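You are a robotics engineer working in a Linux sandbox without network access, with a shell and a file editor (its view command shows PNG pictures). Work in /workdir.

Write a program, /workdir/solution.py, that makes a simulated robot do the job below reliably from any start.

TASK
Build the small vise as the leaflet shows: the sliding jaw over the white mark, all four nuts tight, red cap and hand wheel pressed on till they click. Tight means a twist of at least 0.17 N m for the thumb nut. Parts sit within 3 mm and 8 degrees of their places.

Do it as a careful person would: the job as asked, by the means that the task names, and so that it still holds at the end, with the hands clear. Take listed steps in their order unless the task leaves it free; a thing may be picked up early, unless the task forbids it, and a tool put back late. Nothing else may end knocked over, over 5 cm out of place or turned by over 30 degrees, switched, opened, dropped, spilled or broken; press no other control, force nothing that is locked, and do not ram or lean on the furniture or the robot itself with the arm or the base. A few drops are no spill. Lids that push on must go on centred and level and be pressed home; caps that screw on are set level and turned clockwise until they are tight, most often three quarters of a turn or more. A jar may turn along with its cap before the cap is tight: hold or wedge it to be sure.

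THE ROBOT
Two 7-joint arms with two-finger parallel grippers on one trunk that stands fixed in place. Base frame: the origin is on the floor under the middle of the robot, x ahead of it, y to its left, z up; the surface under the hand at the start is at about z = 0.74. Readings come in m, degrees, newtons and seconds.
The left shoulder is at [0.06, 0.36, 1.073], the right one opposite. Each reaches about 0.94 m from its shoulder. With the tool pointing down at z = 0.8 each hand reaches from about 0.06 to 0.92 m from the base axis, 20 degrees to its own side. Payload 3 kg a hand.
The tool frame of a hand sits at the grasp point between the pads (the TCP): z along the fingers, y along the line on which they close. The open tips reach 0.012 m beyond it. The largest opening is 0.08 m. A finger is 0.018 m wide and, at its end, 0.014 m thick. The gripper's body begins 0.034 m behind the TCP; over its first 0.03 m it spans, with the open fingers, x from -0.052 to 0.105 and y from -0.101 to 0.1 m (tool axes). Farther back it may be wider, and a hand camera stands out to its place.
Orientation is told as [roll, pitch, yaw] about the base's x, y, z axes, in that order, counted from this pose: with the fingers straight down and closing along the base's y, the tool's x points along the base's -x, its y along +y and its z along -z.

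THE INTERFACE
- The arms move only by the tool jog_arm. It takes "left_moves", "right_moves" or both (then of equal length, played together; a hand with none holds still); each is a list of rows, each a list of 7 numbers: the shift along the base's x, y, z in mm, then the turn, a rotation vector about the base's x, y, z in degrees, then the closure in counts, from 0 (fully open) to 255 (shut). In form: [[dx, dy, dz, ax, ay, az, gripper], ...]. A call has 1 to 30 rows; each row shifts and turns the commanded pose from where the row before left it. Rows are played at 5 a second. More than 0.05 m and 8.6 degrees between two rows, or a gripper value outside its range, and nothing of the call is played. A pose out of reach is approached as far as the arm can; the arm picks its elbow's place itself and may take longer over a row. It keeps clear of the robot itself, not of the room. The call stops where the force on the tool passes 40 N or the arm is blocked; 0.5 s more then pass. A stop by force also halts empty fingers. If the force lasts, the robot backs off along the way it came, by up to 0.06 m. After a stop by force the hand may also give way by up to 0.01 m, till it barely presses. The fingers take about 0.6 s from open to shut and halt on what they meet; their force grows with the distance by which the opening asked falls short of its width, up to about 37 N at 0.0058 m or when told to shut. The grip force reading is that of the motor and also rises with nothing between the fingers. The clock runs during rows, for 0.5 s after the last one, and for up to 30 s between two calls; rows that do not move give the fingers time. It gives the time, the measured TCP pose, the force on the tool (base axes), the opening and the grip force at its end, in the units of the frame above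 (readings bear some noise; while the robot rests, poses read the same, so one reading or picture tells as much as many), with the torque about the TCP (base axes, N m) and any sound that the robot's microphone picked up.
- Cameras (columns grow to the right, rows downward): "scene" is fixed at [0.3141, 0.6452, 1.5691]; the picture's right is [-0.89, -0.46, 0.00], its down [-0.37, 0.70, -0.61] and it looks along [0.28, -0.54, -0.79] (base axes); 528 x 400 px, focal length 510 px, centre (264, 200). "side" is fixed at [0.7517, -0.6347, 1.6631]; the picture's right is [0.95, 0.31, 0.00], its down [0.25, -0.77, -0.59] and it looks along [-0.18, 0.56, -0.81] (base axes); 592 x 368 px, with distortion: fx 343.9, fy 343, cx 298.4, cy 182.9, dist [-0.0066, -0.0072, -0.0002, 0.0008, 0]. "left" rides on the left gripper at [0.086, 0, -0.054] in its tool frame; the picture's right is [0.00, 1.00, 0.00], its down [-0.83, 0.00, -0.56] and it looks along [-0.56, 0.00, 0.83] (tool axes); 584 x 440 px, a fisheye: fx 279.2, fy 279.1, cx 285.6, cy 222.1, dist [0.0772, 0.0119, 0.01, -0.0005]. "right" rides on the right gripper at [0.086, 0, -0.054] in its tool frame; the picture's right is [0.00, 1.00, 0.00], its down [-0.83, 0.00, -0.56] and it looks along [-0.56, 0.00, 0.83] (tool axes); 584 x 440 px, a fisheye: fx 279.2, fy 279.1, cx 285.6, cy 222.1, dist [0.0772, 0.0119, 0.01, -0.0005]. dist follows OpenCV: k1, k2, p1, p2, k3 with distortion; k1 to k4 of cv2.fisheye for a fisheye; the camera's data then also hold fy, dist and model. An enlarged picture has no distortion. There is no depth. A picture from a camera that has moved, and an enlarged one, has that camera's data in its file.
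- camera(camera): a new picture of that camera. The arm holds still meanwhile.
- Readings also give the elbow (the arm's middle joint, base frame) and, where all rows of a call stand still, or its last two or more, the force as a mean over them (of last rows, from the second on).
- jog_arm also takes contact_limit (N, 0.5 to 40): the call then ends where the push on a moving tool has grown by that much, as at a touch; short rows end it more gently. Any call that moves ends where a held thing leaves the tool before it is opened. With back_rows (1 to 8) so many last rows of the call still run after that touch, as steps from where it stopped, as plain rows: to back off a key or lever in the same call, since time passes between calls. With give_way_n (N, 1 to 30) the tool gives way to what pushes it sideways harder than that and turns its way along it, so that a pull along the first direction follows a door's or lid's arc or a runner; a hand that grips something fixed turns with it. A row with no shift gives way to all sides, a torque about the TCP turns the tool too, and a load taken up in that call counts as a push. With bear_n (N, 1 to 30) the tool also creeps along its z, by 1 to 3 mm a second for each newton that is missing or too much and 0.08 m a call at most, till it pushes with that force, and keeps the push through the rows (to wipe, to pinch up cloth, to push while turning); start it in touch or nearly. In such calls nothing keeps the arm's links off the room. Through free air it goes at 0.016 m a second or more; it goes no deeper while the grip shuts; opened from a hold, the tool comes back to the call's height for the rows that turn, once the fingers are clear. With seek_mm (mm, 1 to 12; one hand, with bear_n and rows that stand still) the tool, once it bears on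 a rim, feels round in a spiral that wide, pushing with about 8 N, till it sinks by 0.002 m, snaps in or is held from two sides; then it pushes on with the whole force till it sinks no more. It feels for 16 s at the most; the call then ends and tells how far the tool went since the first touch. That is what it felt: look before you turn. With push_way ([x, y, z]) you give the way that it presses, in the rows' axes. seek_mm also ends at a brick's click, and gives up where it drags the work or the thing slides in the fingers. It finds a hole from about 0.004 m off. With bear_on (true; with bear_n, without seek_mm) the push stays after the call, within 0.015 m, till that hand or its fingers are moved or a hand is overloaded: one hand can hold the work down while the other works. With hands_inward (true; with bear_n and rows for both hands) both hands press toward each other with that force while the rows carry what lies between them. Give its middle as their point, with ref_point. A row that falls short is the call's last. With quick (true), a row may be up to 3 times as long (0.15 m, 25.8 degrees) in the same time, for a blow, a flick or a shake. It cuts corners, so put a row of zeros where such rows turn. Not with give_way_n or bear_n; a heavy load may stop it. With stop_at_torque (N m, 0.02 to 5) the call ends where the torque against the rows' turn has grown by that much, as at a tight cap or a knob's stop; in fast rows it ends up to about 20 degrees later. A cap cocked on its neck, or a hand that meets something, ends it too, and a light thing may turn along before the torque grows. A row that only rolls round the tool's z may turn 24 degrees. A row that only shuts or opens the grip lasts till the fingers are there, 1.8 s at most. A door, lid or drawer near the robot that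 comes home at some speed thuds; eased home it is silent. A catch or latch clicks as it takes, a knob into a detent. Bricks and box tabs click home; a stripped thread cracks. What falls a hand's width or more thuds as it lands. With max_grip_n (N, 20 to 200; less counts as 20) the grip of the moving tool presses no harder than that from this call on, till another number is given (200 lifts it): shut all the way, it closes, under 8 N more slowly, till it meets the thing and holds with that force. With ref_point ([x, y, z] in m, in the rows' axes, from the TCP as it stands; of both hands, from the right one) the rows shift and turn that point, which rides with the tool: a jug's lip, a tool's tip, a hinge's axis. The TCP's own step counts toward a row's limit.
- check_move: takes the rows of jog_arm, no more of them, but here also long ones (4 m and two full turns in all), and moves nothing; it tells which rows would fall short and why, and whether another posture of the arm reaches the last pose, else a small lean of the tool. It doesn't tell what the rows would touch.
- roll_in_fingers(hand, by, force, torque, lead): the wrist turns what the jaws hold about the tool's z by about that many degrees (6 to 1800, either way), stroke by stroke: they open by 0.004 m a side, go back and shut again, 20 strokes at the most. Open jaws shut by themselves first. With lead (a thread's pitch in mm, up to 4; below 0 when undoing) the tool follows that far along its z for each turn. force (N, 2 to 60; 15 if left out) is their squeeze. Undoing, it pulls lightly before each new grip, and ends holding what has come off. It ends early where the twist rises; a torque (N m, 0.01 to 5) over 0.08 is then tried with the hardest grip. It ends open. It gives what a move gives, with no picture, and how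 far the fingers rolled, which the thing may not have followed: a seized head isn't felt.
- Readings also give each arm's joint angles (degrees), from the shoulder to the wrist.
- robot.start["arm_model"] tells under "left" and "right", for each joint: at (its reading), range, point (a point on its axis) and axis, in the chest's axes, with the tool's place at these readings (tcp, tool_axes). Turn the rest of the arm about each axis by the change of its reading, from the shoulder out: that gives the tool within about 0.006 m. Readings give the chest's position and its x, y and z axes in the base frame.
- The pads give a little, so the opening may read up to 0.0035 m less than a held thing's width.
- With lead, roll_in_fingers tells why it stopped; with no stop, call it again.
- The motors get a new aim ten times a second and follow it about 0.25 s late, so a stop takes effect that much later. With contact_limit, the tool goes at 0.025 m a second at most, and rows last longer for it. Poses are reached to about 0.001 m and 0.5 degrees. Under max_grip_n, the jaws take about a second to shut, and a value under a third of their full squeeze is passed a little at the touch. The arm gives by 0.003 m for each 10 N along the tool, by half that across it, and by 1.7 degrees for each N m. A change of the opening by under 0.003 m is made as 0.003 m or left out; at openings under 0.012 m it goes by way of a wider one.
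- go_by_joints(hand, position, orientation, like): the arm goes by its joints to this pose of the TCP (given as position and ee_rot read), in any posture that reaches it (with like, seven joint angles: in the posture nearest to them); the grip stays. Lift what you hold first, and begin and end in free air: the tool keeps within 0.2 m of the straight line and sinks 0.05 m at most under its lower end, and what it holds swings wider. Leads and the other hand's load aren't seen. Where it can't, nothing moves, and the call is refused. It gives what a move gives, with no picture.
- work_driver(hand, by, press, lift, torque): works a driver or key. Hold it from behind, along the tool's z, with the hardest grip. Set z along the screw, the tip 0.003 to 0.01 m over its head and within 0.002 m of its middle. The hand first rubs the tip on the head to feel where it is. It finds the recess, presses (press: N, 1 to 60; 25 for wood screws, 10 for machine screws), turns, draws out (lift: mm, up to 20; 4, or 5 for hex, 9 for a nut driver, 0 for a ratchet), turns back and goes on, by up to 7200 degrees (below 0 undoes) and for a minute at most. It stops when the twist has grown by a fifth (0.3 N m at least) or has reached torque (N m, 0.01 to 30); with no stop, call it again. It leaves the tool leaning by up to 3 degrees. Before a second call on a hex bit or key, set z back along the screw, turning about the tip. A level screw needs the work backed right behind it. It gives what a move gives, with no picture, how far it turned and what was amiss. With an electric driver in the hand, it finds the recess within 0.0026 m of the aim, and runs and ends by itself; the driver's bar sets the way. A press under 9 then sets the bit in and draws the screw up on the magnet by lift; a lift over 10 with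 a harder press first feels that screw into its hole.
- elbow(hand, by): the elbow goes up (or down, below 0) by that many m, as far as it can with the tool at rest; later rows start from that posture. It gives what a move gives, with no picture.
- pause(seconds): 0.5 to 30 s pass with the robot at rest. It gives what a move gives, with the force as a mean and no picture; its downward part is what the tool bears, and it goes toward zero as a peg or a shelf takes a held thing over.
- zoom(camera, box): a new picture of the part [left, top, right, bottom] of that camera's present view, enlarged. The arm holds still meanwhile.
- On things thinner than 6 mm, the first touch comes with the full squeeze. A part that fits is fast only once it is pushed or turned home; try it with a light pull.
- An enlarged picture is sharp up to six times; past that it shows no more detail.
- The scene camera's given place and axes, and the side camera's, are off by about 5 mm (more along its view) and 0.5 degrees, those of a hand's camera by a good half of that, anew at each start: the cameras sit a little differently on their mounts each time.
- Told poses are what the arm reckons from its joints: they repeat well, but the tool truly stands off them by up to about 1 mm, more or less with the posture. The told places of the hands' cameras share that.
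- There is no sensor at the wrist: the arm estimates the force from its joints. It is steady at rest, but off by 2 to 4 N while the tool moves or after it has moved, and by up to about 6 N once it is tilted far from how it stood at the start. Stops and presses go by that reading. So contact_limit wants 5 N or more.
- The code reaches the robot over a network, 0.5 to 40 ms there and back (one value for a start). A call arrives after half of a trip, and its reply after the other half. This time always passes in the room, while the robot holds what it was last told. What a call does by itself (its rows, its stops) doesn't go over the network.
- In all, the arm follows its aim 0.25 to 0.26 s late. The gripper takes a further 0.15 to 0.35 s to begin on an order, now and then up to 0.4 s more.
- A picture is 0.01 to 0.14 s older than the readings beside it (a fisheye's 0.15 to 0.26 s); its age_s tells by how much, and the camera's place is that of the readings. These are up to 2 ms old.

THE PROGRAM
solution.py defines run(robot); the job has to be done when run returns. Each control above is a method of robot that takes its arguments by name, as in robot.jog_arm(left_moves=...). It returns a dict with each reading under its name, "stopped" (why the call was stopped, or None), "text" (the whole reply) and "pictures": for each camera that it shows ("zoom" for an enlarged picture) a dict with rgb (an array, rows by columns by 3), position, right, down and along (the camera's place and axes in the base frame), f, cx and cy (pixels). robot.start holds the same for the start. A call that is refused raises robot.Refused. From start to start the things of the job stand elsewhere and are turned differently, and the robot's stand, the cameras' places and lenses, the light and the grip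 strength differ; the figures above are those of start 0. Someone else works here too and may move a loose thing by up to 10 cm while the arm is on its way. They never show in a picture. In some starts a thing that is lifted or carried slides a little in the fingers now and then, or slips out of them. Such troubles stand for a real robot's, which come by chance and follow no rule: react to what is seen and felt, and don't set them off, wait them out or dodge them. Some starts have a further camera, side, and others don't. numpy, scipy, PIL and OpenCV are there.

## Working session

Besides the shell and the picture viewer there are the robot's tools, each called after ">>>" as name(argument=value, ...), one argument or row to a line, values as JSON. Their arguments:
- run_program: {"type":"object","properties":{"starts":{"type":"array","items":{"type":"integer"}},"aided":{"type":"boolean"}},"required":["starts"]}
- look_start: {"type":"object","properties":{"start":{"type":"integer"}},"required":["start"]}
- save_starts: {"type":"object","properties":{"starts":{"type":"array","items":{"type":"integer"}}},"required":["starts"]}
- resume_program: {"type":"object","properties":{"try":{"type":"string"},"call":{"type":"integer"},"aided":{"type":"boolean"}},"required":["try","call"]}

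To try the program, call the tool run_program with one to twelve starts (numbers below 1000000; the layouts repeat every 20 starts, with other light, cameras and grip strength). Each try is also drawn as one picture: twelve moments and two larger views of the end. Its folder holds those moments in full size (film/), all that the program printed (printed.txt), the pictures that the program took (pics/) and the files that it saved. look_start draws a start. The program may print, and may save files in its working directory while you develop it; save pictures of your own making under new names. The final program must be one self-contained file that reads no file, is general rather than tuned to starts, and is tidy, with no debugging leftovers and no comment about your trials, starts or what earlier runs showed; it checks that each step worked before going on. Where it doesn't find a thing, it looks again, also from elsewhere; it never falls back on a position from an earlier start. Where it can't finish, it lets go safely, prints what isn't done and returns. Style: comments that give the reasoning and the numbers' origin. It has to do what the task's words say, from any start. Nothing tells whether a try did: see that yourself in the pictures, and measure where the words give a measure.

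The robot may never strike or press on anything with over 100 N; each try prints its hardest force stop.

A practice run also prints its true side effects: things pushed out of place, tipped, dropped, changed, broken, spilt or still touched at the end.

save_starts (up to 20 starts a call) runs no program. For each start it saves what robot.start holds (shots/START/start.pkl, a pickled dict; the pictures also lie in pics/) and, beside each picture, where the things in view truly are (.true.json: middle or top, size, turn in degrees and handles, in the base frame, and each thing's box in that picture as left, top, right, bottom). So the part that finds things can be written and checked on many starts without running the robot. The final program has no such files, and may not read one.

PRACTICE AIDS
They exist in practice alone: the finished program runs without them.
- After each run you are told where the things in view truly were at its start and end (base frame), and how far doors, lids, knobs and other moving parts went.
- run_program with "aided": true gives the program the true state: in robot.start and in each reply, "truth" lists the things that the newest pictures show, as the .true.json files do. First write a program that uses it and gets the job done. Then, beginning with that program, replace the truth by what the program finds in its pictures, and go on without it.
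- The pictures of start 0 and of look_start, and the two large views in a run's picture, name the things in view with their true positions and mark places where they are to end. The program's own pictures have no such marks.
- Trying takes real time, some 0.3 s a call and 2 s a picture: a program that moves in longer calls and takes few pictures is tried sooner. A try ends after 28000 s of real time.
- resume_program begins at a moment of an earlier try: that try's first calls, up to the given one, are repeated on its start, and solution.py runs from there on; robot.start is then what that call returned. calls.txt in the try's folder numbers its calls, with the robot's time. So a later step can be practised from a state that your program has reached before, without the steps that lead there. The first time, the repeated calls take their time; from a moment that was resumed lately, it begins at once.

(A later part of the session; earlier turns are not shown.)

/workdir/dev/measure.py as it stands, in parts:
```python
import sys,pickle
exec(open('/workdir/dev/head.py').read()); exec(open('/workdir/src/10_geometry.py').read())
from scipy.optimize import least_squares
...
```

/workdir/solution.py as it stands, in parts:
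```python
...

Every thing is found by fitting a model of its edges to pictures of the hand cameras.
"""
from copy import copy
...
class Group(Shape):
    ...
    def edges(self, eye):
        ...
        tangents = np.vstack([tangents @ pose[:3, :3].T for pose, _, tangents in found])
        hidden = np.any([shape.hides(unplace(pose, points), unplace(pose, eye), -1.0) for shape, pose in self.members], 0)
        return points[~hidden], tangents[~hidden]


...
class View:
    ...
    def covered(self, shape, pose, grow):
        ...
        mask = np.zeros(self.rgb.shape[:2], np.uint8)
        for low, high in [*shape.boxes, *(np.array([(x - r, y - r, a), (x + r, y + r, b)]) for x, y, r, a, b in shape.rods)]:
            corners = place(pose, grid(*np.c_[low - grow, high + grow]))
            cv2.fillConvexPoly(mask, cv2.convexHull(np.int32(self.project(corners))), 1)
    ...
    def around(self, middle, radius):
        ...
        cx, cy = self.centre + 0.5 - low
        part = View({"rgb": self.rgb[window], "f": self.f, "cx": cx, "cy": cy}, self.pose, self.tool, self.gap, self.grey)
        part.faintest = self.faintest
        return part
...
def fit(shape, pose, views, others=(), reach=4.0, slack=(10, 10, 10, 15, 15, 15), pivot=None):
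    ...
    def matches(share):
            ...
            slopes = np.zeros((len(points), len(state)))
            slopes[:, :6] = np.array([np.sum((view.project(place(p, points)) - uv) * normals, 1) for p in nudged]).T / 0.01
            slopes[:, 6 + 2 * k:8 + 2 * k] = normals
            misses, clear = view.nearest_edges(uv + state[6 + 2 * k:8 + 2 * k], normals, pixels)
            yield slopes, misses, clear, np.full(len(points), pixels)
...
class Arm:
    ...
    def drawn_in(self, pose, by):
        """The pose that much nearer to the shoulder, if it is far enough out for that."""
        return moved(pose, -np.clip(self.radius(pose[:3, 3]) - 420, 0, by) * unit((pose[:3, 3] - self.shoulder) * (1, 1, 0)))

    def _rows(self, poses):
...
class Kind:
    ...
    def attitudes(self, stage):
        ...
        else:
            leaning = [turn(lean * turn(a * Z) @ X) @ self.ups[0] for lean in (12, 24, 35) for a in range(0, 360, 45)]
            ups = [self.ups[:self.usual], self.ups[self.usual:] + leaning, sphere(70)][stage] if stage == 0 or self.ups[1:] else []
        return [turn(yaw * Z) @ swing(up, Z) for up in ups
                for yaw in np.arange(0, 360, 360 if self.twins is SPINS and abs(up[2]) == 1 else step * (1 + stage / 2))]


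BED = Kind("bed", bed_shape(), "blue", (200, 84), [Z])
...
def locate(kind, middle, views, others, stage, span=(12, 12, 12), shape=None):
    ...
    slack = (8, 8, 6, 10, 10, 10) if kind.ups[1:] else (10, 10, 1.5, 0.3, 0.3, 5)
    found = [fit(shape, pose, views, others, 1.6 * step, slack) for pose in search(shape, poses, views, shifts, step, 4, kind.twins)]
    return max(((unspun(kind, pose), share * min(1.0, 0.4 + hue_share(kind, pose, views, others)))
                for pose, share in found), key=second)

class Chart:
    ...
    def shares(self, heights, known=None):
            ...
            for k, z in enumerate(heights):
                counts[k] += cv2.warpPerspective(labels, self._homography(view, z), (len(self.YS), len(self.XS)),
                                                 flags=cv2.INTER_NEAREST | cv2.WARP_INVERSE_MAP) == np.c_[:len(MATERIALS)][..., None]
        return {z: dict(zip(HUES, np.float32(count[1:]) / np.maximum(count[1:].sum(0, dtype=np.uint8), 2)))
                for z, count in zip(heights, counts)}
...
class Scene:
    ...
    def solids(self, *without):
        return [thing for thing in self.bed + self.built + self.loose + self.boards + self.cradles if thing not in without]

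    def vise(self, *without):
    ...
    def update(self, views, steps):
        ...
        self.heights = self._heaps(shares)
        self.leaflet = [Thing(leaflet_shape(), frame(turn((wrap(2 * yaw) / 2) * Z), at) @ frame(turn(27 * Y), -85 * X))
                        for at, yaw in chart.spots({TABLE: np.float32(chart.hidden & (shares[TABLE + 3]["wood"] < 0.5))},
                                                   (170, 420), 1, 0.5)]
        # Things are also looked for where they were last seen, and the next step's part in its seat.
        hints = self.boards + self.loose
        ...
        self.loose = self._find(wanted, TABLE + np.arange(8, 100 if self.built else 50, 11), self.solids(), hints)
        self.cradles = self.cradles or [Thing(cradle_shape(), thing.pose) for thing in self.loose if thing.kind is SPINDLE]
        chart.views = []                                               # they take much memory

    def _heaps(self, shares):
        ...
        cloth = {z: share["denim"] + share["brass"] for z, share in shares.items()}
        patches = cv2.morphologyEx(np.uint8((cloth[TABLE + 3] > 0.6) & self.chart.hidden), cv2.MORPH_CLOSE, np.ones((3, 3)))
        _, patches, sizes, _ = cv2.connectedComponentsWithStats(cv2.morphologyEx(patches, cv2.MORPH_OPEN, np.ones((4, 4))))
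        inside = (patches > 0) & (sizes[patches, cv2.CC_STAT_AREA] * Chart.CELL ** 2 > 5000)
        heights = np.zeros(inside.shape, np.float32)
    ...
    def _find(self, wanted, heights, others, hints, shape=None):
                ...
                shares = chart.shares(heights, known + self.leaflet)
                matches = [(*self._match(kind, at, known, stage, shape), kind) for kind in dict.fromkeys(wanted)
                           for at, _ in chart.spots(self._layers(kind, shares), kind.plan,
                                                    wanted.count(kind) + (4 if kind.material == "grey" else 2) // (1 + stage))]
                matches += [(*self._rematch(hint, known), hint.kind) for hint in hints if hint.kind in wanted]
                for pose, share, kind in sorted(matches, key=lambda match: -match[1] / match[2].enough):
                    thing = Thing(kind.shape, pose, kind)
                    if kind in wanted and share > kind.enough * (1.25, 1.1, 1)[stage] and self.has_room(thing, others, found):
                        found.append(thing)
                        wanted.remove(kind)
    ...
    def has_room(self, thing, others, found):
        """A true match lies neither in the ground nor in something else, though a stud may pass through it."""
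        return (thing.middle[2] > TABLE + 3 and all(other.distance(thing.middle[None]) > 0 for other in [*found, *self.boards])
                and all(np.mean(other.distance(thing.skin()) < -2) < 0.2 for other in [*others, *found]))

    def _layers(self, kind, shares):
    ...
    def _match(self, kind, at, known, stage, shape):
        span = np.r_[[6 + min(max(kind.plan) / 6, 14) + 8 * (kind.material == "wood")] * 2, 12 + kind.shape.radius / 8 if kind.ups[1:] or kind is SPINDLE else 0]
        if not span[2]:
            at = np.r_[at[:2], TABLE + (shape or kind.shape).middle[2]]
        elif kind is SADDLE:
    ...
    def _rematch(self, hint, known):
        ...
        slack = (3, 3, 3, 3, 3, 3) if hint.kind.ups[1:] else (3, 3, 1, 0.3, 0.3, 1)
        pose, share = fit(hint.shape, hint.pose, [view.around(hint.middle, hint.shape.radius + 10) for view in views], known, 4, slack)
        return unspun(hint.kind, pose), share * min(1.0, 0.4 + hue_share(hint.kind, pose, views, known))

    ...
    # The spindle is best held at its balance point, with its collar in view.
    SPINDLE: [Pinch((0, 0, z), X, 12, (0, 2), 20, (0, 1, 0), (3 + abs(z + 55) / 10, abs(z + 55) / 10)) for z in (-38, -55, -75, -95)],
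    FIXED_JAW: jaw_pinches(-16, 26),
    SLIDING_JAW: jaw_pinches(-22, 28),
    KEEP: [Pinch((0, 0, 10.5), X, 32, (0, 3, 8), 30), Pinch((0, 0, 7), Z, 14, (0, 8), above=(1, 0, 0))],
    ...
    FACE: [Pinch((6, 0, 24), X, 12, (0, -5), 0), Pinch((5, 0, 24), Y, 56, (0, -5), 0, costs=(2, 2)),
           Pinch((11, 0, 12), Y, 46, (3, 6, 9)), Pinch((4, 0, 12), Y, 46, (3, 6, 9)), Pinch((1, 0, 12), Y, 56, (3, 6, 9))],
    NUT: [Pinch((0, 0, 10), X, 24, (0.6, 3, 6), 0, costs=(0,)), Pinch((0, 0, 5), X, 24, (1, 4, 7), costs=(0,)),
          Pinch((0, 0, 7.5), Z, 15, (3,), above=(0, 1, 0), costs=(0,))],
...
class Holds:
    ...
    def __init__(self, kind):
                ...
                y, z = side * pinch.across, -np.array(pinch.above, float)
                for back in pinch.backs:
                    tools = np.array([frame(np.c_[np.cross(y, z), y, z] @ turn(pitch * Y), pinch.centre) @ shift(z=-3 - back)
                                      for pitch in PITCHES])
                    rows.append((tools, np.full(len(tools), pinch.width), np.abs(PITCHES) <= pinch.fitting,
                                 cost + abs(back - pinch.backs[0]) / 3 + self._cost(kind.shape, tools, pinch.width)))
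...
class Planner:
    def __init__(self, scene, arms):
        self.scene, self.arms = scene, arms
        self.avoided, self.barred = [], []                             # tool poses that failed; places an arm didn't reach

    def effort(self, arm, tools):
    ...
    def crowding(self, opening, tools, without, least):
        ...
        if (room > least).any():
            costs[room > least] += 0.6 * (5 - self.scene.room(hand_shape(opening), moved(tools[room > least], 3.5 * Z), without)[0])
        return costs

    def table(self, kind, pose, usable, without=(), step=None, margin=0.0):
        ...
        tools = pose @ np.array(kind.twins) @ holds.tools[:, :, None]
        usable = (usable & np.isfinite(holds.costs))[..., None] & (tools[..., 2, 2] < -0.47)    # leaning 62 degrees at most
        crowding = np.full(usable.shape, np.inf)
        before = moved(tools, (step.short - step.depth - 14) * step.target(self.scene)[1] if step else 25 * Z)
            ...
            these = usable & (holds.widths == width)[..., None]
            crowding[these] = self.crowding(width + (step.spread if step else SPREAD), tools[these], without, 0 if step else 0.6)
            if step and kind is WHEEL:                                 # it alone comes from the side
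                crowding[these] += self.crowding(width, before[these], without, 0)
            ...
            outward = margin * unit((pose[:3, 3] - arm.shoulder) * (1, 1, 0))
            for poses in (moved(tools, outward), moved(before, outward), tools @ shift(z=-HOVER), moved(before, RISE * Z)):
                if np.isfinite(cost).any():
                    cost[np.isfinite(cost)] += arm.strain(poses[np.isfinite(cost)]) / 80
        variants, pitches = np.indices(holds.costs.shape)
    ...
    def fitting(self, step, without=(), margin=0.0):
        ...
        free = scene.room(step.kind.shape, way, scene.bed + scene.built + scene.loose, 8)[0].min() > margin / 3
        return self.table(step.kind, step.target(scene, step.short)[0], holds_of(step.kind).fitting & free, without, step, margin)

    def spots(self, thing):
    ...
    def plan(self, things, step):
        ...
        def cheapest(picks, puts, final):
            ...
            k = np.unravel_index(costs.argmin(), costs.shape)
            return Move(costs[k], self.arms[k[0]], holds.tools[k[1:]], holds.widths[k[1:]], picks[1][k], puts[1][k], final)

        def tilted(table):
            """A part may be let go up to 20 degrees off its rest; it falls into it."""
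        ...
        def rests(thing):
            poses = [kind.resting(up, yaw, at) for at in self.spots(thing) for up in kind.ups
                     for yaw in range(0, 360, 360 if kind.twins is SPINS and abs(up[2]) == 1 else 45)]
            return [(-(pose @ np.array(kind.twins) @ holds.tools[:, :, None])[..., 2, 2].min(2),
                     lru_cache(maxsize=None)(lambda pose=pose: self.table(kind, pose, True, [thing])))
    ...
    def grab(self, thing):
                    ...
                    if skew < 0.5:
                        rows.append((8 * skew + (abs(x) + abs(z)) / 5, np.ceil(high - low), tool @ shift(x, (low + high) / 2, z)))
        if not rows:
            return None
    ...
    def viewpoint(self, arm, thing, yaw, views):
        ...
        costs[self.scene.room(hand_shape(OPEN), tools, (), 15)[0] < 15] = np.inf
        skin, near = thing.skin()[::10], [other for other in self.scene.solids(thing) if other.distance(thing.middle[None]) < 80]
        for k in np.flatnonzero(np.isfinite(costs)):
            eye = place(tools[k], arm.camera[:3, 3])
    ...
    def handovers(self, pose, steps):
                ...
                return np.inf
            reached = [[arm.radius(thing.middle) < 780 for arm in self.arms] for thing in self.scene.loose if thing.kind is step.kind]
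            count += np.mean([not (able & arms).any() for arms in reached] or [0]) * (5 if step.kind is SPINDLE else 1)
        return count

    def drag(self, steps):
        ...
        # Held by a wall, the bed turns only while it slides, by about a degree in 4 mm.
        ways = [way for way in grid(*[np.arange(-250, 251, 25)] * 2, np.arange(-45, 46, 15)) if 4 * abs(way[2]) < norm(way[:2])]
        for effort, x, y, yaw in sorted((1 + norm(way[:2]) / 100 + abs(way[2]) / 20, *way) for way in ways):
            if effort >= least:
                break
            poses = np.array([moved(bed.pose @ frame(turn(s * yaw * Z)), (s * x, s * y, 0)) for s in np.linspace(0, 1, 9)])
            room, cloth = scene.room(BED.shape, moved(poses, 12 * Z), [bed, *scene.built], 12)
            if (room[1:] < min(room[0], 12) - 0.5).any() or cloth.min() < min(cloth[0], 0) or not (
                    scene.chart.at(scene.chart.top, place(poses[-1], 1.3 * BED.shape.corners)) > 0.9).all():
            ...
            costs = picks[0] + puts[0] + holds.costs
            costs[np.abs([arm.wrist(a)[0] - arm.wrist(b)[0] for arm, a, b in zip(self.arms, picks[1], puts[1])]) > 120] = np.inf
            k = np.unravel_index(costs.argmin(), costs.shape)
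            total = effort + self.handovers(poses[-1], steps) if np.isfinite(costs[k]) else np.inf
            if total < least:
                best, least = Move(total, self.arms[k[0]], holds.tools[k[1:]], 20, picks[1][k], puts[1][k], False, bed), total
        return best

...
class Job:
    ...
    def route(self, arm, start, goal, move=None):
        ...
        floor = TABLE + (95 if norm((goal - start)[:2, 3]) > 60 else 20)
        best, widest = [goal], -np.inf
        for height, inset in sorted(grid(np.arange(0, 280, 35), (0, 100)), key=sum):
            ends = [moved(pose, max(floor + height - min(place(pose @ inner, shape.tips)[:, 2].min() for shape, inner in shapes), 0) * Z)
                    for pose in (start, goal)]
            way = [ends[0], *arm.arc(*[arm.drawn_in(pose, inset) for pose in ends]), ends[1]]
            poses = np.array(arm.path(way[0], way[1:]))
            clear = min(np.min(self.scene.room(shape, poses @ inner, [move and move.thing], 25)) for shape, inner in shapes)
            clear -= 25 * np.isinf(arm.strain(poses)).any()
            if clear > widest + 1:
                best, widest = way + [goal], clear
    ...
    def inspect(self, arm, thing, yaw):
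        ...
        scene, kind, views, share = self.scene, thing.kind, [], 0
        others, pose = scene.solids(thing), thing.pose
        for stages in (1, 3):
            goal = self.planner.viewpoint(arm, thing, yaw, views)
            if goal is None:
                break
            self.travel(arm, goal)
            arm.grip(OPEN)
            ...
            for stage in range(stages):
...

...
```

```bash
cd /workdir && cat > /tmp/e.py <<'E'
exec(open('/tmp/ed.py').read())
g,v,a,s,p,j='10_geometry','30_vision','40_arm','50_scene','60_plan','70_job'
sub(g,'''        hidden = np.any([shape.hides(unplace(pose, points), unplace(pose, eye), -1.0) for shape, pose in self.members], 0)
''','''        hidden = np.any([shape.hides(unplace(pose, points), unplace(pose, eye), -1.0)
                         for shape, pose in self.members], 0)
''')
sub(v,'''        for low, high in [*shape.boxes, *(np.array([(x - r, y - r, a), (x + r, y + r, b)]) for x, y, r, a, b in shape.rods)]:
''','''        rods = [np.array([(x - r, y - r, a), (x + r, y + r, b)]) for x, y, r, a, b in shape.rods]
        for low, high in [*shape.boxes, *rods]:
''')
sub(v,'''        part = View({"rgb": self.rgb[window], "f": self.f, "cx": cx, "cy": cy}, self.pose, self.tool, self.gap, self.grey)
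''','''        picture = {"rgb": self.rgb[window], "f": self.f, "cx": cx, "cy": cy}
        part = View(picture, self.pose, self.tool, self.gap, self.grey)
''')
sub(v,'''            slopes[:, :6] = np.array([np.sum((view.project(place(p, points)) - uv) * normals, 1) for p in nudged]).T / 0.01
''','''            slopes[:, :6] = np.array([np.sum((view.project(place(p, points)) - uv) * normals, 1)
                                      for p in nudged]).T / 0.01
''')
sub(a,'''        return moved(pose, -np.clip(self.radius(pose[:3, 3]) - 420, 0, by) * unit((pose[:3, 3] - self.shoulder) * (1, 1, 0)))
''','''        outward = unit((pose[:3, 3] - self.shoulder) * (1, 1, 0))
        return moved(pose, -np.clip(self.radius(pose[:3, 3]) - 420, 0, by) * outward)
''')
sub(s,'''        else:
            leaning = [turn(lean * turn(a * Z) @ X) @ self.ups[0] for lean in (12, 24, 35) for a in range(0, 360, 45)]
            ups = [self.ups[:self.usual], self.ups[self.usual:] + leaning, sphere(70)][stage] if stage == 0 or self.ups[1:] else []
        return [turn(yaw * Z) @ swing(up, Z) for up in ups
                for yaw in np.arange(0, 360, 360 if self.twins is SPINS and abs(up[2]) == 1 else step * (1 + stage / 2))]
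''','''        elif stage == 0 or self.ups[1:]:
            leaning = [turn(lean * turn(a * Z) @ X) @ self.ups[0] for lean in (12, 24, 35) for a in range(0, 360, 45)]
            ups = [self.ups[:self.usual], self.ups[self.usual:] + leaning, sphere(70)][stage]
        else:
            ups = []
        return [turn(yaw * Z) @ swing(up, Z) for up in ups for yaw in self.yaws(up, step * (1 + stage / 2))]

    def yaws(self, up, step):
        """A round thing that stands on its axis is the same at every yaw."""
        return np.arange(0, 360, 360 if self.twins is SPINS and abs(up[2]) == 1 else step)
''')
sub(p,'''            poses = [kind.resting(up, yaw, at) for at in self.spots(thing) for up in kind.ups
                     for yaw in range(0, 360, 360 if kind.twins is SPINS and abs(up[2]) == 1 else 45)]
''','''            poses = [kind.resting(up, yaw, at)
                     for at in self.spots(thing) for up in kind.ups for yaw in kind.yaws(up, 45)]
''')
sub(s,'''    found = [fit(shape, pose, views, others, 1.6 * step, slack) for pose in search(shape, poses, views, shifts, step, 4, kind.twins)]
''','''    found = [fit(shape, pose, views, others, 1.6 * step, slack)
             for pose in search(shape, poses, views, shifts, step, 4, kind.twins)]
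''')
sub(s,'''                counts[k] += cv2.warpPerspective(labels, self._homography(view, z), (len(self.YS), len(self.XS)),
                                                 flags=cv2.INTER_NEAREST | cv2.WARP_INVERSE_MAP) == np.c_[:len(MATERIALS)][..., None]
''','''                plane = cv2.warpPerspective(labels, self._homography(view, z), (len(self.YS), len(self.XS)),
                                            flags=cv2.INTER_NEAREST | cv2.WARP_INVERSE_MAP)
                counts[k] += plane == np.arange(len(MATERIALS))[:, None, None]
''')
sub(s,'''        return [thing for thing in self.bed + self.built + self.loose + self.boards + self.cradles if thing not in without]
''','''        things = self.bed + self.built + self.loose + self.boards + self.cradles
        return [thing for thing in things if thing not in without]
''')
sub(s,'''        self.leaflet = [Thing(leaflet_shape(), frame(turn((wrap(2 * yaw) / 2) * Z), at) @ frame(turn(27 * Y), -85 * X))
                        for at, yaw in chart.spots({TABLE: np.float32(chart.hidden & (shares[TABLE + 3]["wood"] < 0.5))},
                                                   (170, 420), 1, 0.5)]
''','''        # The leaflet is the large oblong where no view sees the table and which is no board; it leans back.
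        unseen = np.float32(chart.hidden & (shares[TABLE + 3]["wood"] < 0.5))
        self.leaflet = [Thing(leaflet_shape(), frame(turn((wrap(2 * yaw) / 2) * Z), at) @ frame(turn(27 * Y), -85 * X))
                        for at, yaw in chart.spots({TABLE: unseen}, (170, 420), 1, 0.5)]
''')
sub(s,'''        self.cradles = self.cradles or [Thing(cradle_shape(), thing.pose) for thing in self.loose if thing.kind is SPINDLE]
''','''        if not self.cradles:
            self.cradles = [Thing(cradle_shape(), thing.pose) for thing in self.loose if thing.kind is SPINDLE]
''')
sub(s,'''        patches = cv2.morphologyEx(np.uint8((cloth[TABLE + 3] > 0.6) & self.chart.hidden), cv2.MORPH_CLOSE, np.ones((3, 3)))
        _, patches, sizes, _ = cv2.connectedComponentsWithStats(cv2.morphologyEx(patches, cv2.MORPH_OPEN, np.ones((4, 4))))
''','''        mask = np.uint8((cloth[TABLE + 3] > 0.6) & self.chart.hidden)
        mask = cv2.morphologyEx(mask, cv2.MORPH_CLOSE, np.ones((3, 3)))
        mask = cv2.morphologyEx(mask, cv2.MORPH_OPEN, np.ones((4, 4)))
        _, patches, sizes, _ = cv2.connectedComponentsWithStats(mask)
''')
sub(s,'''                matches = [(*self._match(kind, at, known, stage, shape), kind) for kind in dict.fromkeys(wanted)
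                           for at, _ in chart.spots(self._layers(kind, shares), kind.plan,
                                                    wanted.count(kind) + (4 if kind.material == "grey" else 2) // (1 + stage))]
''','''                matches = []
                for kind in dict.fromkeys(wanted):
                    spare = (4 if kind.material == "grey" else 2) // (1 + stage)       # most false spots are grey
                    spots = chart.spots(self._layers(kind, shares), kind.plan, wanted.count(kind) + spare)
                    matches += [(*self._match(kind, at, known, stage, shape), kind) for at, _ in spots]
''')
sub(s,'''                    if kind in wanted and share > kind.enough * (1.25, 1.1, 1)[stage] and self.has_room(thing, others, found):
''','''                    sure = share > kind.enough * (1.25, 1.1, 1)[stage]     # a later stage may find a better one
                    if kind in wanted and sure and self.has_room(thing, others, found):
''')
sub(s,'''        return (thing.middle[2] > TABLE + 3 and all(other.distance(thing.middle[None]) > 0 for other in [*found, *self.boards])
''','''        return (thing.middle[2] > TABLE + 3
                and all(other.distance(thing.middle[None]) > 0 for other in [*found, *self.boards])
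''')
sub(s,'''        span = np.r_[[6 + min(max(kind.plan) / 6, 14) + 8 * (kind.material == "wood")] * 2, 12 + kind.shape.radius / 8 if kind.ups[1:] or kind is SPINDLE else 0]
        if not span[2]:
''','''        """Searches round a spot of the chart. The larger the thing, the less exact its spot."""
        across = 6 + min(max(kind.plan) / 6, 14) + 8 * (kind.material == "wood")
        span = across, across, 12 + kind.shape.radius / 8 if kind in PARTS else 0
        if kind not in PARTS:                                          # bed and boards stand flat on the table
''')
sub(s,'''        pose, share = fit(hint.shape, hint.pose, [view.around(hint.middle, hint.shape.radius + 10) for view in views], known, 4, slack)
''','''        near = [view.around(hint.middle, hint.shape.radius + 10) for view in views]
        pose, share = fit(hint.shape, hint.pose, near, known, 4, slack)
''')
sub(p,'''    SPINDLE: [Pinch((0, 0, z), X, 12, (0, 2), 20, (0, 1, 0), (3 + abs(z + 55) / 10, abs(z + 55) / 10)) for z in (-38, -55, -75, -95)],
''','''    SPINDLE: [Pinch((0, 0, z), X, 12, (0, 2), 20, (0, 1, 0), (3 + abs(z + 55) / 10, abs(z + 55) / 10))
              for z in (-38, -55, -75, -95)],
''')
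sub(p,'''           Pinch((11, 0, 12), Y, 46, (3, 6, 9)), Pinch((4, 0, 12), Y, 46, (3, 6, 9)), Pinch((1, 0, 12), Y, 56, (3, 6, 9))],
''','''           *[Pinch((x, 0, 12), Y, width, (3, 6, 9)) for x, width in ((11, 46), (4, 46), (1, 56))]],
''')
sub(p,'''                for back in pinch.backs:
                    tools = np.array([frame(np.c_[np.cross(y, z), y, z] @ turn(pitch * Y), pinch.centre) @ shift(z=-3 - back)
                                      for pitch in PITCHES])
''','''                pads = np.array([frame(np.c_[np.cross(y, z), y, z] @ turn(a * Y), pinch.centre) for a in PITCHES])
                for back in pinch.backs:
                    tools = pads @ shift(z=-3 - back)                  # their middle lies 3 beyond the tool's point
''')
sub(p,'''        self.avoided, self.barred = [], []                             # tool poses that failed; places an arm didn't reach
''','''        self.avoided = []                                              # tool poses that failed
        self.barred = []                                               # places that an arm didn't reach
''')
sub(p,'''            costs[room > least] += 0.6 * (5 - self.scene.room(hand_shape(opening), moved(tools[room > least], 3.5 * Z), without)[0])
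''','''            raised = moved(tools[room > least], 3.5 * Z)
            costs[room > least] += 0.6 * (5 - self.scene.room(hand_shape(opening), raised, without)[0])
''')
sub(p,'''        usable = (usable & np.isfinite(holds.costs))[..., None] & (tools[..., 2, 2] < -0.47)    # leaning 62 degrees at most
''','''        upright = tools[..., 2, 2] < -0.47                             # leaning 62 degrees at most
        usable = (usable & np.isfinite(holds.costs))[..., None] & upright
''')
sub(p,'''            crowding[these] = self.crowding(width + (step.spread if step else SPREAD), tools[these], without, 0 if step else 0.6)
''','''            spread, least = (step.spread, 0) if step else (SPREAD, 0.6)
            crowding[these] = self.crowding(width + spread, tools[these], without, least)
''')
sub(p,'''            for poses in (moved(tools, outward), moved(before, outward), tools @ shift(z=-HOVER), moved(before, RISE * Z)):
''','''            for poses in (moved(tools, outward), moved(before, outward),
                          tools @ shift(z=-HOVER), moved(before, RISE * Z)):
''')
sub(p,'''        return self.table(step.kind, step.target(scene, step.short)[0], holds_of(step.kind).fitting & free, without, step, margin)
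''','''        usable = holds_of(step.kind).fitting & free
        return self.table(step.kind, step.target(scene, step.short)[0], usable, without, step, margin)
''')
sub(p,'''            return Move(costs[k], self.arms[k[0]], holds.tools[k[1:]], holds.widths[k[1:]], picks[1][k], puts[1][k], final)
''','''            return Move(costs[k], self.arms[k[0]], holds.tools[k[1:]], holds.widths[k[1:]],
                        picks[1][k], puts[1][k], final)
''')
sub(p,'''                        rows.append((8 * skew + (abs(x) + abs(z)) / 5, np.ceil(high - low), tool @ shift(x, (low + high) / 2, z)))
''','''                        cost = 8 * skew + (abs(x) + abs(z)) / 5
                        rows.append((cost, np.ceil(high - low), tool @ shift(x, (low + high) / 2, z)))
''')
sub(p,'''        skin, near = thing.skin()[::10], [other for other in self.scene.solids(thing) if other.distance(thing.middle[None]) < 80]
''','''        skin = thing.skin()[::10]
        near = [other for other in self.scene.solids(thing) if other.distance(thing.middle[None]) < 80]
''')
sub(p,'''            reached = [[arm.radius(thing.middle) < 780 for arm in self.arms] for thing in self.scene.loose if thing.kind is step.kind]
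''','''            reached = [[arm.radius(thing.middle) < 780 for arm in self.arms]
                       for thing in self.scene.loose if thing.kind is step.kind]
''')
sub(p,'''        ways = [way for way in grid(*[np.arange(-250, 251, 25)] * 2, np.arange(-45, 46, 15)) if 4 * abs(way[2]) < norm(way[:2])]
''','''        ways = grid(*[np.arange(-250, 251, 25)] * 2, np.arange(-45, 46, 15))
        ways = ways[4 * np.abs(ways[:, 2]) < norm(ways[:, :2], axis=1)]
''')
sub(p,'''            poses = np.array([moved(bed.pose @ frame(turn(s * yaw * Z)), (s * x, s * y, 0)) for s in np.linspace(0, 1, 9)])
''','''            poses = np.array([moved(bed.pose @ frame(turn(s * yaw * Z)), (s * x, s * y, 0))
                              for s in np.linspace(0, 1, 9)])
''')
sub(p,'''            costs[np.abs([arm.wrist(a)[0] - arm.wrist(b)[0] for arm, a, b in zip(self.arms, picks[1], puts[1])]) > 120] = np.inf
''','''            turns = [arm.wrist(a)[0] - arm.wrist(b)[0] for arm, a, b in zip(self.arms, picks[1], puts[1])]
            costs[np.abs(turns) > 120] = np.inf                        # the wrist would have to go the long way round
''')
sub(p,'''                best, least = Move(total, self.arms[k[0]], holds.tools[k[1:]], 20, picks[1][k], puts[1][k], False, bed), total
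''','''                best = Move(total, self.arms[k[0]], holds.tools[k[1:]], 20, picks[1][k], puts[1][k], False, bed)
                least = total
''')
sub(j,'''        best, widest = [goal], -np.inf
''','''        lowest = [min(place(pose @ inner, shape.tips)[:, 2].min() for shape, inner in shapes) for pose in (start, goal)]
        best, widest = [goal], -np.inf
''')
sub(j,'''            ends = [moved(pose, max(floor + height - min(place(pose @ inner, shape.tips)[:, 2].min() for shape, inner in shapes), 0) * Z)
                    for pose in (start, goal)]
''','''            ends = [moved(pose, max(floor + height - low, 0) * Z) for pose, low in zip((start, goal), lowest)]
''')
sub(j,'''            clear = min(np.min(self.scene.room(shape, poses @ inner, [move and move.thing], 25)) for shape, inner in shapes)
''','''            clear = min(np.min(self.scene.room(shape, poses @ inner, [move and move.thing], 25))
                        for shape, inner in shapes)
''')
sub(j,'''            found = [fit(thing.shape, guess, views, others, 3, (2, 2, 2, 4, 4, 6)) for guess in (thing.pose, pose)[:len(views)]]
''','''            guesses = (thing.pose, pose)[:len(views)]
            found = [fit(thing.shape, guess, views, others, 3, (2, 2, 2, 4, 4, 6)) for guess in guesses]
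''')
sub(j,'''            pose, share = max(found, key=lambda match: match[1] * (
                match[1] > 0 and scene.has_room(Thing(thing.shape, match[0]), scene.bed + scene.built, set(others) & set(scene.loose))))
''','''            pose, share = max(found, key=worth)
''')
sub(j,'''        others, pose = scene.solids(thing), thing.pose
        for stages in (1, 3):
''','''        others, pose = scene.solids(thing), thing.pose

        def worth(match):
            fixed, loose = scene.bed + scene.built, set(others) & set(scene.loose)
            return match[1] * (match[1] > 0 and scene.has_room(Thing(thing.shape, match[0]), fixed, loose))

        for stages in (1, 3):
''')
sub(j,'''        around = place(seat, thing.shape.middle) + 30 * way * (1, 1, 0) + grid((-45, 45), (-45, 45), [0]) @ scene.bed[0].pose[:3, :3].T
        view = arm.look(np.r_[place(arm.aim @ inv(move.hold), thing.shape.corners), place(seat, thing.shape.corners), around])
''','''        around = grid((-45, 45), (-45, 45), [0]) @ scene.bed[0].pose[:3, :3].T
        view = arm.look(np.r_[place(arm.aim @ inv(move.hold), thing.shape.corners), place(seat, thing.shape.corners),
                              place(seat, thing.shape.middle) + 30 * way * (1, 1, 0) + around])
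''')
sub(j,'''        slid = [fit(thing.shape, pose, [view], (), 3, (3, 0.5, 3, 1, 6, 1), arm.pose)
                for pose in search(thing.shape, [arm.pose @ frame(turn(a * Y)) @ inv(move.hold) for a in range(-20, 21, 4)],
                                   [view], grid(np.arange(-12, 13), [0], np.arange(-3, 16)) @ arm.pose[:3, :3].T, 1.5, 3)]
''','''        turned = [arm.pose @ frame(turn(a * Y)) @ inv(move.hold) for a in range(-20, 21, 4)]
        shifts = grid(np.arange(-12, 13), [0], np.arange(-3, 16)) @ arm.pose[:3, :3].T
        slid = [fit(thing.shape, pose, [view], (), 3, (3, 0.5, 3, 1, 6, 1), arm.pose)
                for pose in search(thing.shape, turned, [view], shifts, 1.5, 3)]
''')
sub(j,'''        """Lines the part up with its seat and puts it in. It may slide in the fingers, so each try begins with a look."""
''','''        """Lines the part up with its seat and puts it in. It may slide in the fingers, so a look comes first."""
''')
sub(j,'''        return left < max(2.5, (step.depth - step.short) / 3) and (step.kind not in (CAP, WHEEL) or self.press(arm, way))
''','''        entered = left < max(2.5, (step.depth - step.short) / 3)
        return entered and (step.kind not in (CAP, WHEEL) or self.press(arm, way))
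''')
sub(j,'''            near = [other for other in self.scene.loose if other is not thing and thing.distance(other.skin()).min() < 60]
''','''            near = [other for other in self.scene.loose
                    if other is not thing and thing.distance(other.skin()).min() < 60]
''')
sub(j,'''        riders = {thing: step for thing, step in zip(scene.built, STEPS) if {step.kind, step.host} & {SADDLE, SLIDING_JAW}}
''','''        riders = {thing: step for thing, step in zip(scene.built, STEPS)
                  if {step.kind, step.host} & {SADDLE, SLIDING_JAW}}
''')
sub(j,'''            pose, share = max((fit(jaw.shape, jaw.pose @ shift(x), [view], scene.solids(jaw), 2, (2, 1, 0.4, 0.3, 0.3, 2))
                               for x in range(-6, 7, 2)), key=second)
''','''            found = [fit(jaw.shape, jaw.pose @ shift(x), [view], scene.solids(jaw), 2, (2, 1, 0.4, 0.3, 0.3, 2))
                     for x in range(-6, 7, 2)]
            pose, share = max(found, key=second)
''')
E
python /tmp/e.py && python build.py final && python /tmp/lint.py; awk 'length>120' solution.py; cat dev/c11.py
```

```text
unused local search {'score'}
unused def run
undefined set()
2033 lines; >120: 0 >130: 0 max 120
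426 # The materials' hues as log(red / green), log(blue / green), measured against the hand's own grey.
491         light = np.log((cv2.GaussianBlur(np.float32(self.rgb), (0, 0), 1.2) + 4) / np.float32(self.grey + 4))
from data import *
import time
for s in map(int,sys.argv[1:]):
    sc,arms=scene_of(s); pl=Planner(sc,arms); t0=time.time(); out=[]
    h=pl.handovers(sc.bed[0].pose,STEPS); m=pl.drag(STEPS)
    if m:
        new=m.put@inv(m.hold); out.append(f"h{h:.1f} drag {m.arm.side[0]} {new[:2,3]-sc.bed[0].pose[:2,3]} {yaw_of(new@inv(sc.bed[0].pose)):.0f} c{m.cost:.1f}"); sc.move_vise(new)
    else: out.append(f'h{h:.1f}')
    out.append(f'{time.time()-t0:.0f}s')
    for st in STEPS:
        txt=st.kind.name[:4]
        for k in range(5):
            t1=time.time(); m=pl.plan([x for x in sc.loose if x.kind is st.kind],st)
            if m is None:
                x=[x for x in sc.loose if x.kind is st.kind][0]; m=pl.grab(x,st)
                if m is None: txt+=' NONE'; break
                txt+=f' GRAB{m.arm.side[0]}{m.cost:.0f}w{m.width:.0f}[{time.time()-t1:.0f}s]'; x.pose=m.put@inv(m.hold); r=settled(x.kind,x.pose,sc.level(x.middle),50); x.pose=unspun(x.kind,x.pose if r is None else r); continue
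            txt+=f" {m.arm.side[0]}{m.cost:.0f}"+(f"[{time.time()-t1:.0f}s]" if time.time()-t1>4 else '')
            if m.final: break
            p=m.put@inv(m.hold); p=unspun(st.kind,p)
            up=min(st.kind.ups,key=lambda u:min(angle((p@w)[:3,:3]@u,Z) for w in st.kind.twins)); w=min(st.kind.twins,key=lambda w:angle((p@w)[:3,:3]@up,Z)); p=p@w
            mid=place(p,st.kind.shape.middle); txt+=f"({angle(m.pick[:3,2],-Z):.0f}>{angle(m.put[:3,2],-Z):.0f} t{angle(p[:3,:3]@up,Z):.0f})"
            m.thing.pose=st.kind.resting(up,yaw_of(p[:3,:3]@swing(up,Z).T),np.r_[mid[:2],sc.level(mid)])
        x=m.thing if m else [x for x in sc.loose if x.kind is st.kind][0]
        sc.loose.remove(x); x.pose=st.target(sc)[0]; sc.built.append(x); out.append(txt)
    print(s,f'{time.time()-t0:.0f}s',' | '.join(out),flush=True)
```

```bash
cd /workdir && cat > dev/reg.py <<'E'
import sys,os,pickle,glob
os.environ['OMP_NUM_THREADS']='1'
exec(open(sys.argv[1]).read())
exec(open('/workdir/dev/debug.py').read())
class FakeRobot:
    def __init__(s,d):
        s.start=dict(d['start']); s.start['pictures']=pickle.load(open('/workdir/shots/0/start.pkl','rb'))['pictures']; s.n=0
for f in ['runs/026_start28/survey58.pkl']+sorted(glob.glob('runs/026_start15/survey*.pkl'),key=lambda f:int(f.split('survey')[1][:-4]))[:1]:
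    d=pickle.load(open(f,'rb')); job=Job(FakeRobot(d)); sc=job.scene
    sc.update([_unpack(v) for v in d['views']],STEPS)
    print(f,[(t.kind.name,np.round(t.middle,2).tolist()) for t in sc.solids() if t.kind], sc.leaflet and sc.leaflet[0].middle, sc.heights.sum())
    m=job.planner.drag(STEPS); print('drag',m and (m.cost,m.put[:3,3]))
    if m: sc.move_vise(m.put@inv(m.hold))
    for st in STEPS:
        xs=[x for x in sc.loose if x.kind is st.kind]
        m=job.planner.plan(xs,st) or job.planner.grab(xs[0])
        x=m.thing if m else xs[0]
        if m:
            vp=job.planner.viewpoint(m.arm,x,0,[])
            r=job.route(m.arm,m.pick,m.put,m)
            print(st.kind.name,m.final,round(float(m.cost),3),m.pick[:3,3],m.put[:3,3],vp[:3,3],np.sum(r).round(2))
        else: print(st.kind.name,None)
        sc.loose.remove(x); x.pose=st.target(sc)[0]; sc.built.append(x)
E
(python dev/reg.py /tmp/before_wrap.py > /tmp/r_old.txt 2>&1 &  python dev/reg.py solution.py > /tmp/r_new.txt 2>&1; wait); diff /tmp/r_old.txt /tmp/r_new.txt && echo same; cut -c1-200 /tmp/r_new.txt
```

```text
same
runs/026_start28/survey58.pkl [('bed', [536.01, -117.9, 779.35]), ('nut', [356.25, -491.47, 748.16]), ('nut', [441.01, -479.94, 763.77]), ('nut', [477.86, -558.16, 748.63]), ('nut', [368.42, -389.3, 7
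drag (np.float64(1.25), array([ 514.45, -149.7 ,  772.1 ]))
spindle True 4.407 [577.19 102.29 772.51] [ 539.44 -114.81  778.36] [577.31 105.3  849.53] 22713.95
fixed jaw True 5.571 [326.45 224.08 770.27] [ 428.49 -126.88  806.13] [333.81 220.58 844.75] 24882.6
keep True 3.062 [634.41  64.94 754.28] [ 594.52 -108.88  795.67] [634.41  64.97 827.78] 17110.48
nut True 0.542 [ 441.1  -479.97  769.87] [ 430.29 -152.88  831.39] [ 441.01 -479.94  843.77] 18316.34
nut True 4.428 [ 356.07 -491.52  759.66] [ 424.69 -101.19  836.88] [ 356.25 -491.47  828.16] 20518.89
nut False 27.16 [ 477.64 -555.81  757.72] [ 490.   -267.86  756.3 ] [ 477.86 -558.16  828.63] 14892.29
nut False 3.117 [ 368.2  -388.03  756.94] [ 489.78 -258.72  757.13] [ 428.15 -394.97  830.28] 11528.96
saddle True 0.693 [518.22  30.99 813.3 ] [ 534.87 -115.37  813.26] [518.24  31.01 869.55] 13626.65
sliding jaw True 0.742 [408.31  92.35 780.7 ] [ 535.86 -115.25  806.16] [408.88  88.42 851.69] 21566.2
cap True 0.548 [ 540.88 -404.67  771.69] [ 534.86 -115.39  827.96] [ 540.95 -404.69  844.19] 18666.78
face True 1.554 [482.2  209.03 783.97] [ 452.05 -124.36  826.14] [482.23 209.12 848.97] 25101.84
face False 13.418 [333.88  18.76 774.5 ] [441.94  80.   773.79] [329.8   17.86 841.55] 37505.09
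wheel True 2.583 [ 575.2  -491.89  774.98] [ 650.99 -102.73  775.39] [ 575.87 -485.93  855.02] 23721.42
runs/026_start15/survey58.pkl [('bed', [642.18, 0.93, 780.95]), ('nut', [674.85, -148.04, 765.46]), ('nut', [626.85, -355.86, 750.07]), ('cap', [453.56, -245.99, 765.3]), ('fixed jaw', [552.39, 377.63
drag None
spindle True 4.871 [680.9  294.31 773.18] [670.58   4.3  779.95] [680.98 297.3  850.18] 61247.49
fixed jaw True 0.979 [556.24 376.73 780.93] [559.76  -8.86 807.76] [552.39 377.63 851.91] 38991.75
keep True 1.136 [481.11 203.59 770.74] [725.6   10.8  797.25] [481.12 203.64 844.24] 26502.43
nut True 0.534 [ 674.89 -148.01  771.56] [561.83 -34.82 833.04] [ 674.85 -148.04  845.46] 15450.84
nut True 2.251 [ 693.67 -326.46  754.57] [555.71  16.82 833.08] [ 693.65 -326.49  828.47] 25733.75
nut False 12.192 [ 608.51 -128.68  762.48] [447.98  20.05 760.73] [ 608.98 -134.14  833.96] 17578.94
nut False 29.365 [ 626.26 -353.56  759.16] [444.44 -94.44 756.3 ] [ 626.85 -355.86  830.07] 39501.72
saddle True 0.852 [583.98 205.08 814.21] [666.02   3.72 814.85] [584.04 205.07 870.46] 20936.46
sliding jaw True 1.415 [510.38 291.05 780.96] [667.01   3.85 807.75] [510.47 295.09 851.98] 29216.17
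cap True 0.512 [ 453.5  -245.98  772.8 ] [666.02   3.71 829.55] [ 453.56 -245.99  845.3 ] 23967.85
face True 0.621 [620.26 270.85 784.23] [583.3   -6.09 827.76] [620.33 270.9  849.23] 25897.45
face False 5.544 [729.95 255.35 768.71] [470.04 120.04 767.  ] [730.04 255.31 833.71] 26106.85
wheel True 8.526 [ 656.99 -276.11  782.39] [781.15  15.85 782.65] [ 656.66 -271.16  856.48] 27770.66
```

```bash
cd /workdir && cat > /tmp/e.py <<'E'
exec(open('/tmp/ed.py').read())
sub('00_head','''Every thing is found by fitting a model of its edges to pictures of the hand cameras.
''','''The order: spindle, fixed jaw, keep, four nuts, saddle at the white mark, sliding jaw, red cap, two faces, wheel.

Every thing is found by fitting a model of its edges to pictures of the hand cameras: first in a survey of the
table, then from close by before it is taken, and again in the hand, in one picture with its seat, so that the
errors of arm and camera cancel. A part that lies the wrong way up, or out of reach of the hand that has to fit
it, is put down and taken anew. A step counts as done only when a picture, the twist or the click shows it;
after any trouble the hands are freed, the table is surveyed again from other places, and the step is repeated.
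''')
E
python /tmp/e.py && python build.py final && python /tmp/lint.py && cp solution.py final_027.py
```

```text
unused local search {'score'}
unused def run
undefined set()
2039 lines; >120: 0 >130: 0 max 120
432 # The materials' hues as log(red / green), log(blue / green), measured against the hand's own grey.
497         light = np.log((cv2.GaussianBlur(np.float32(self.rgb), (0, 0), 1.2) + 4) / np.float32(self.grey + 4))
```

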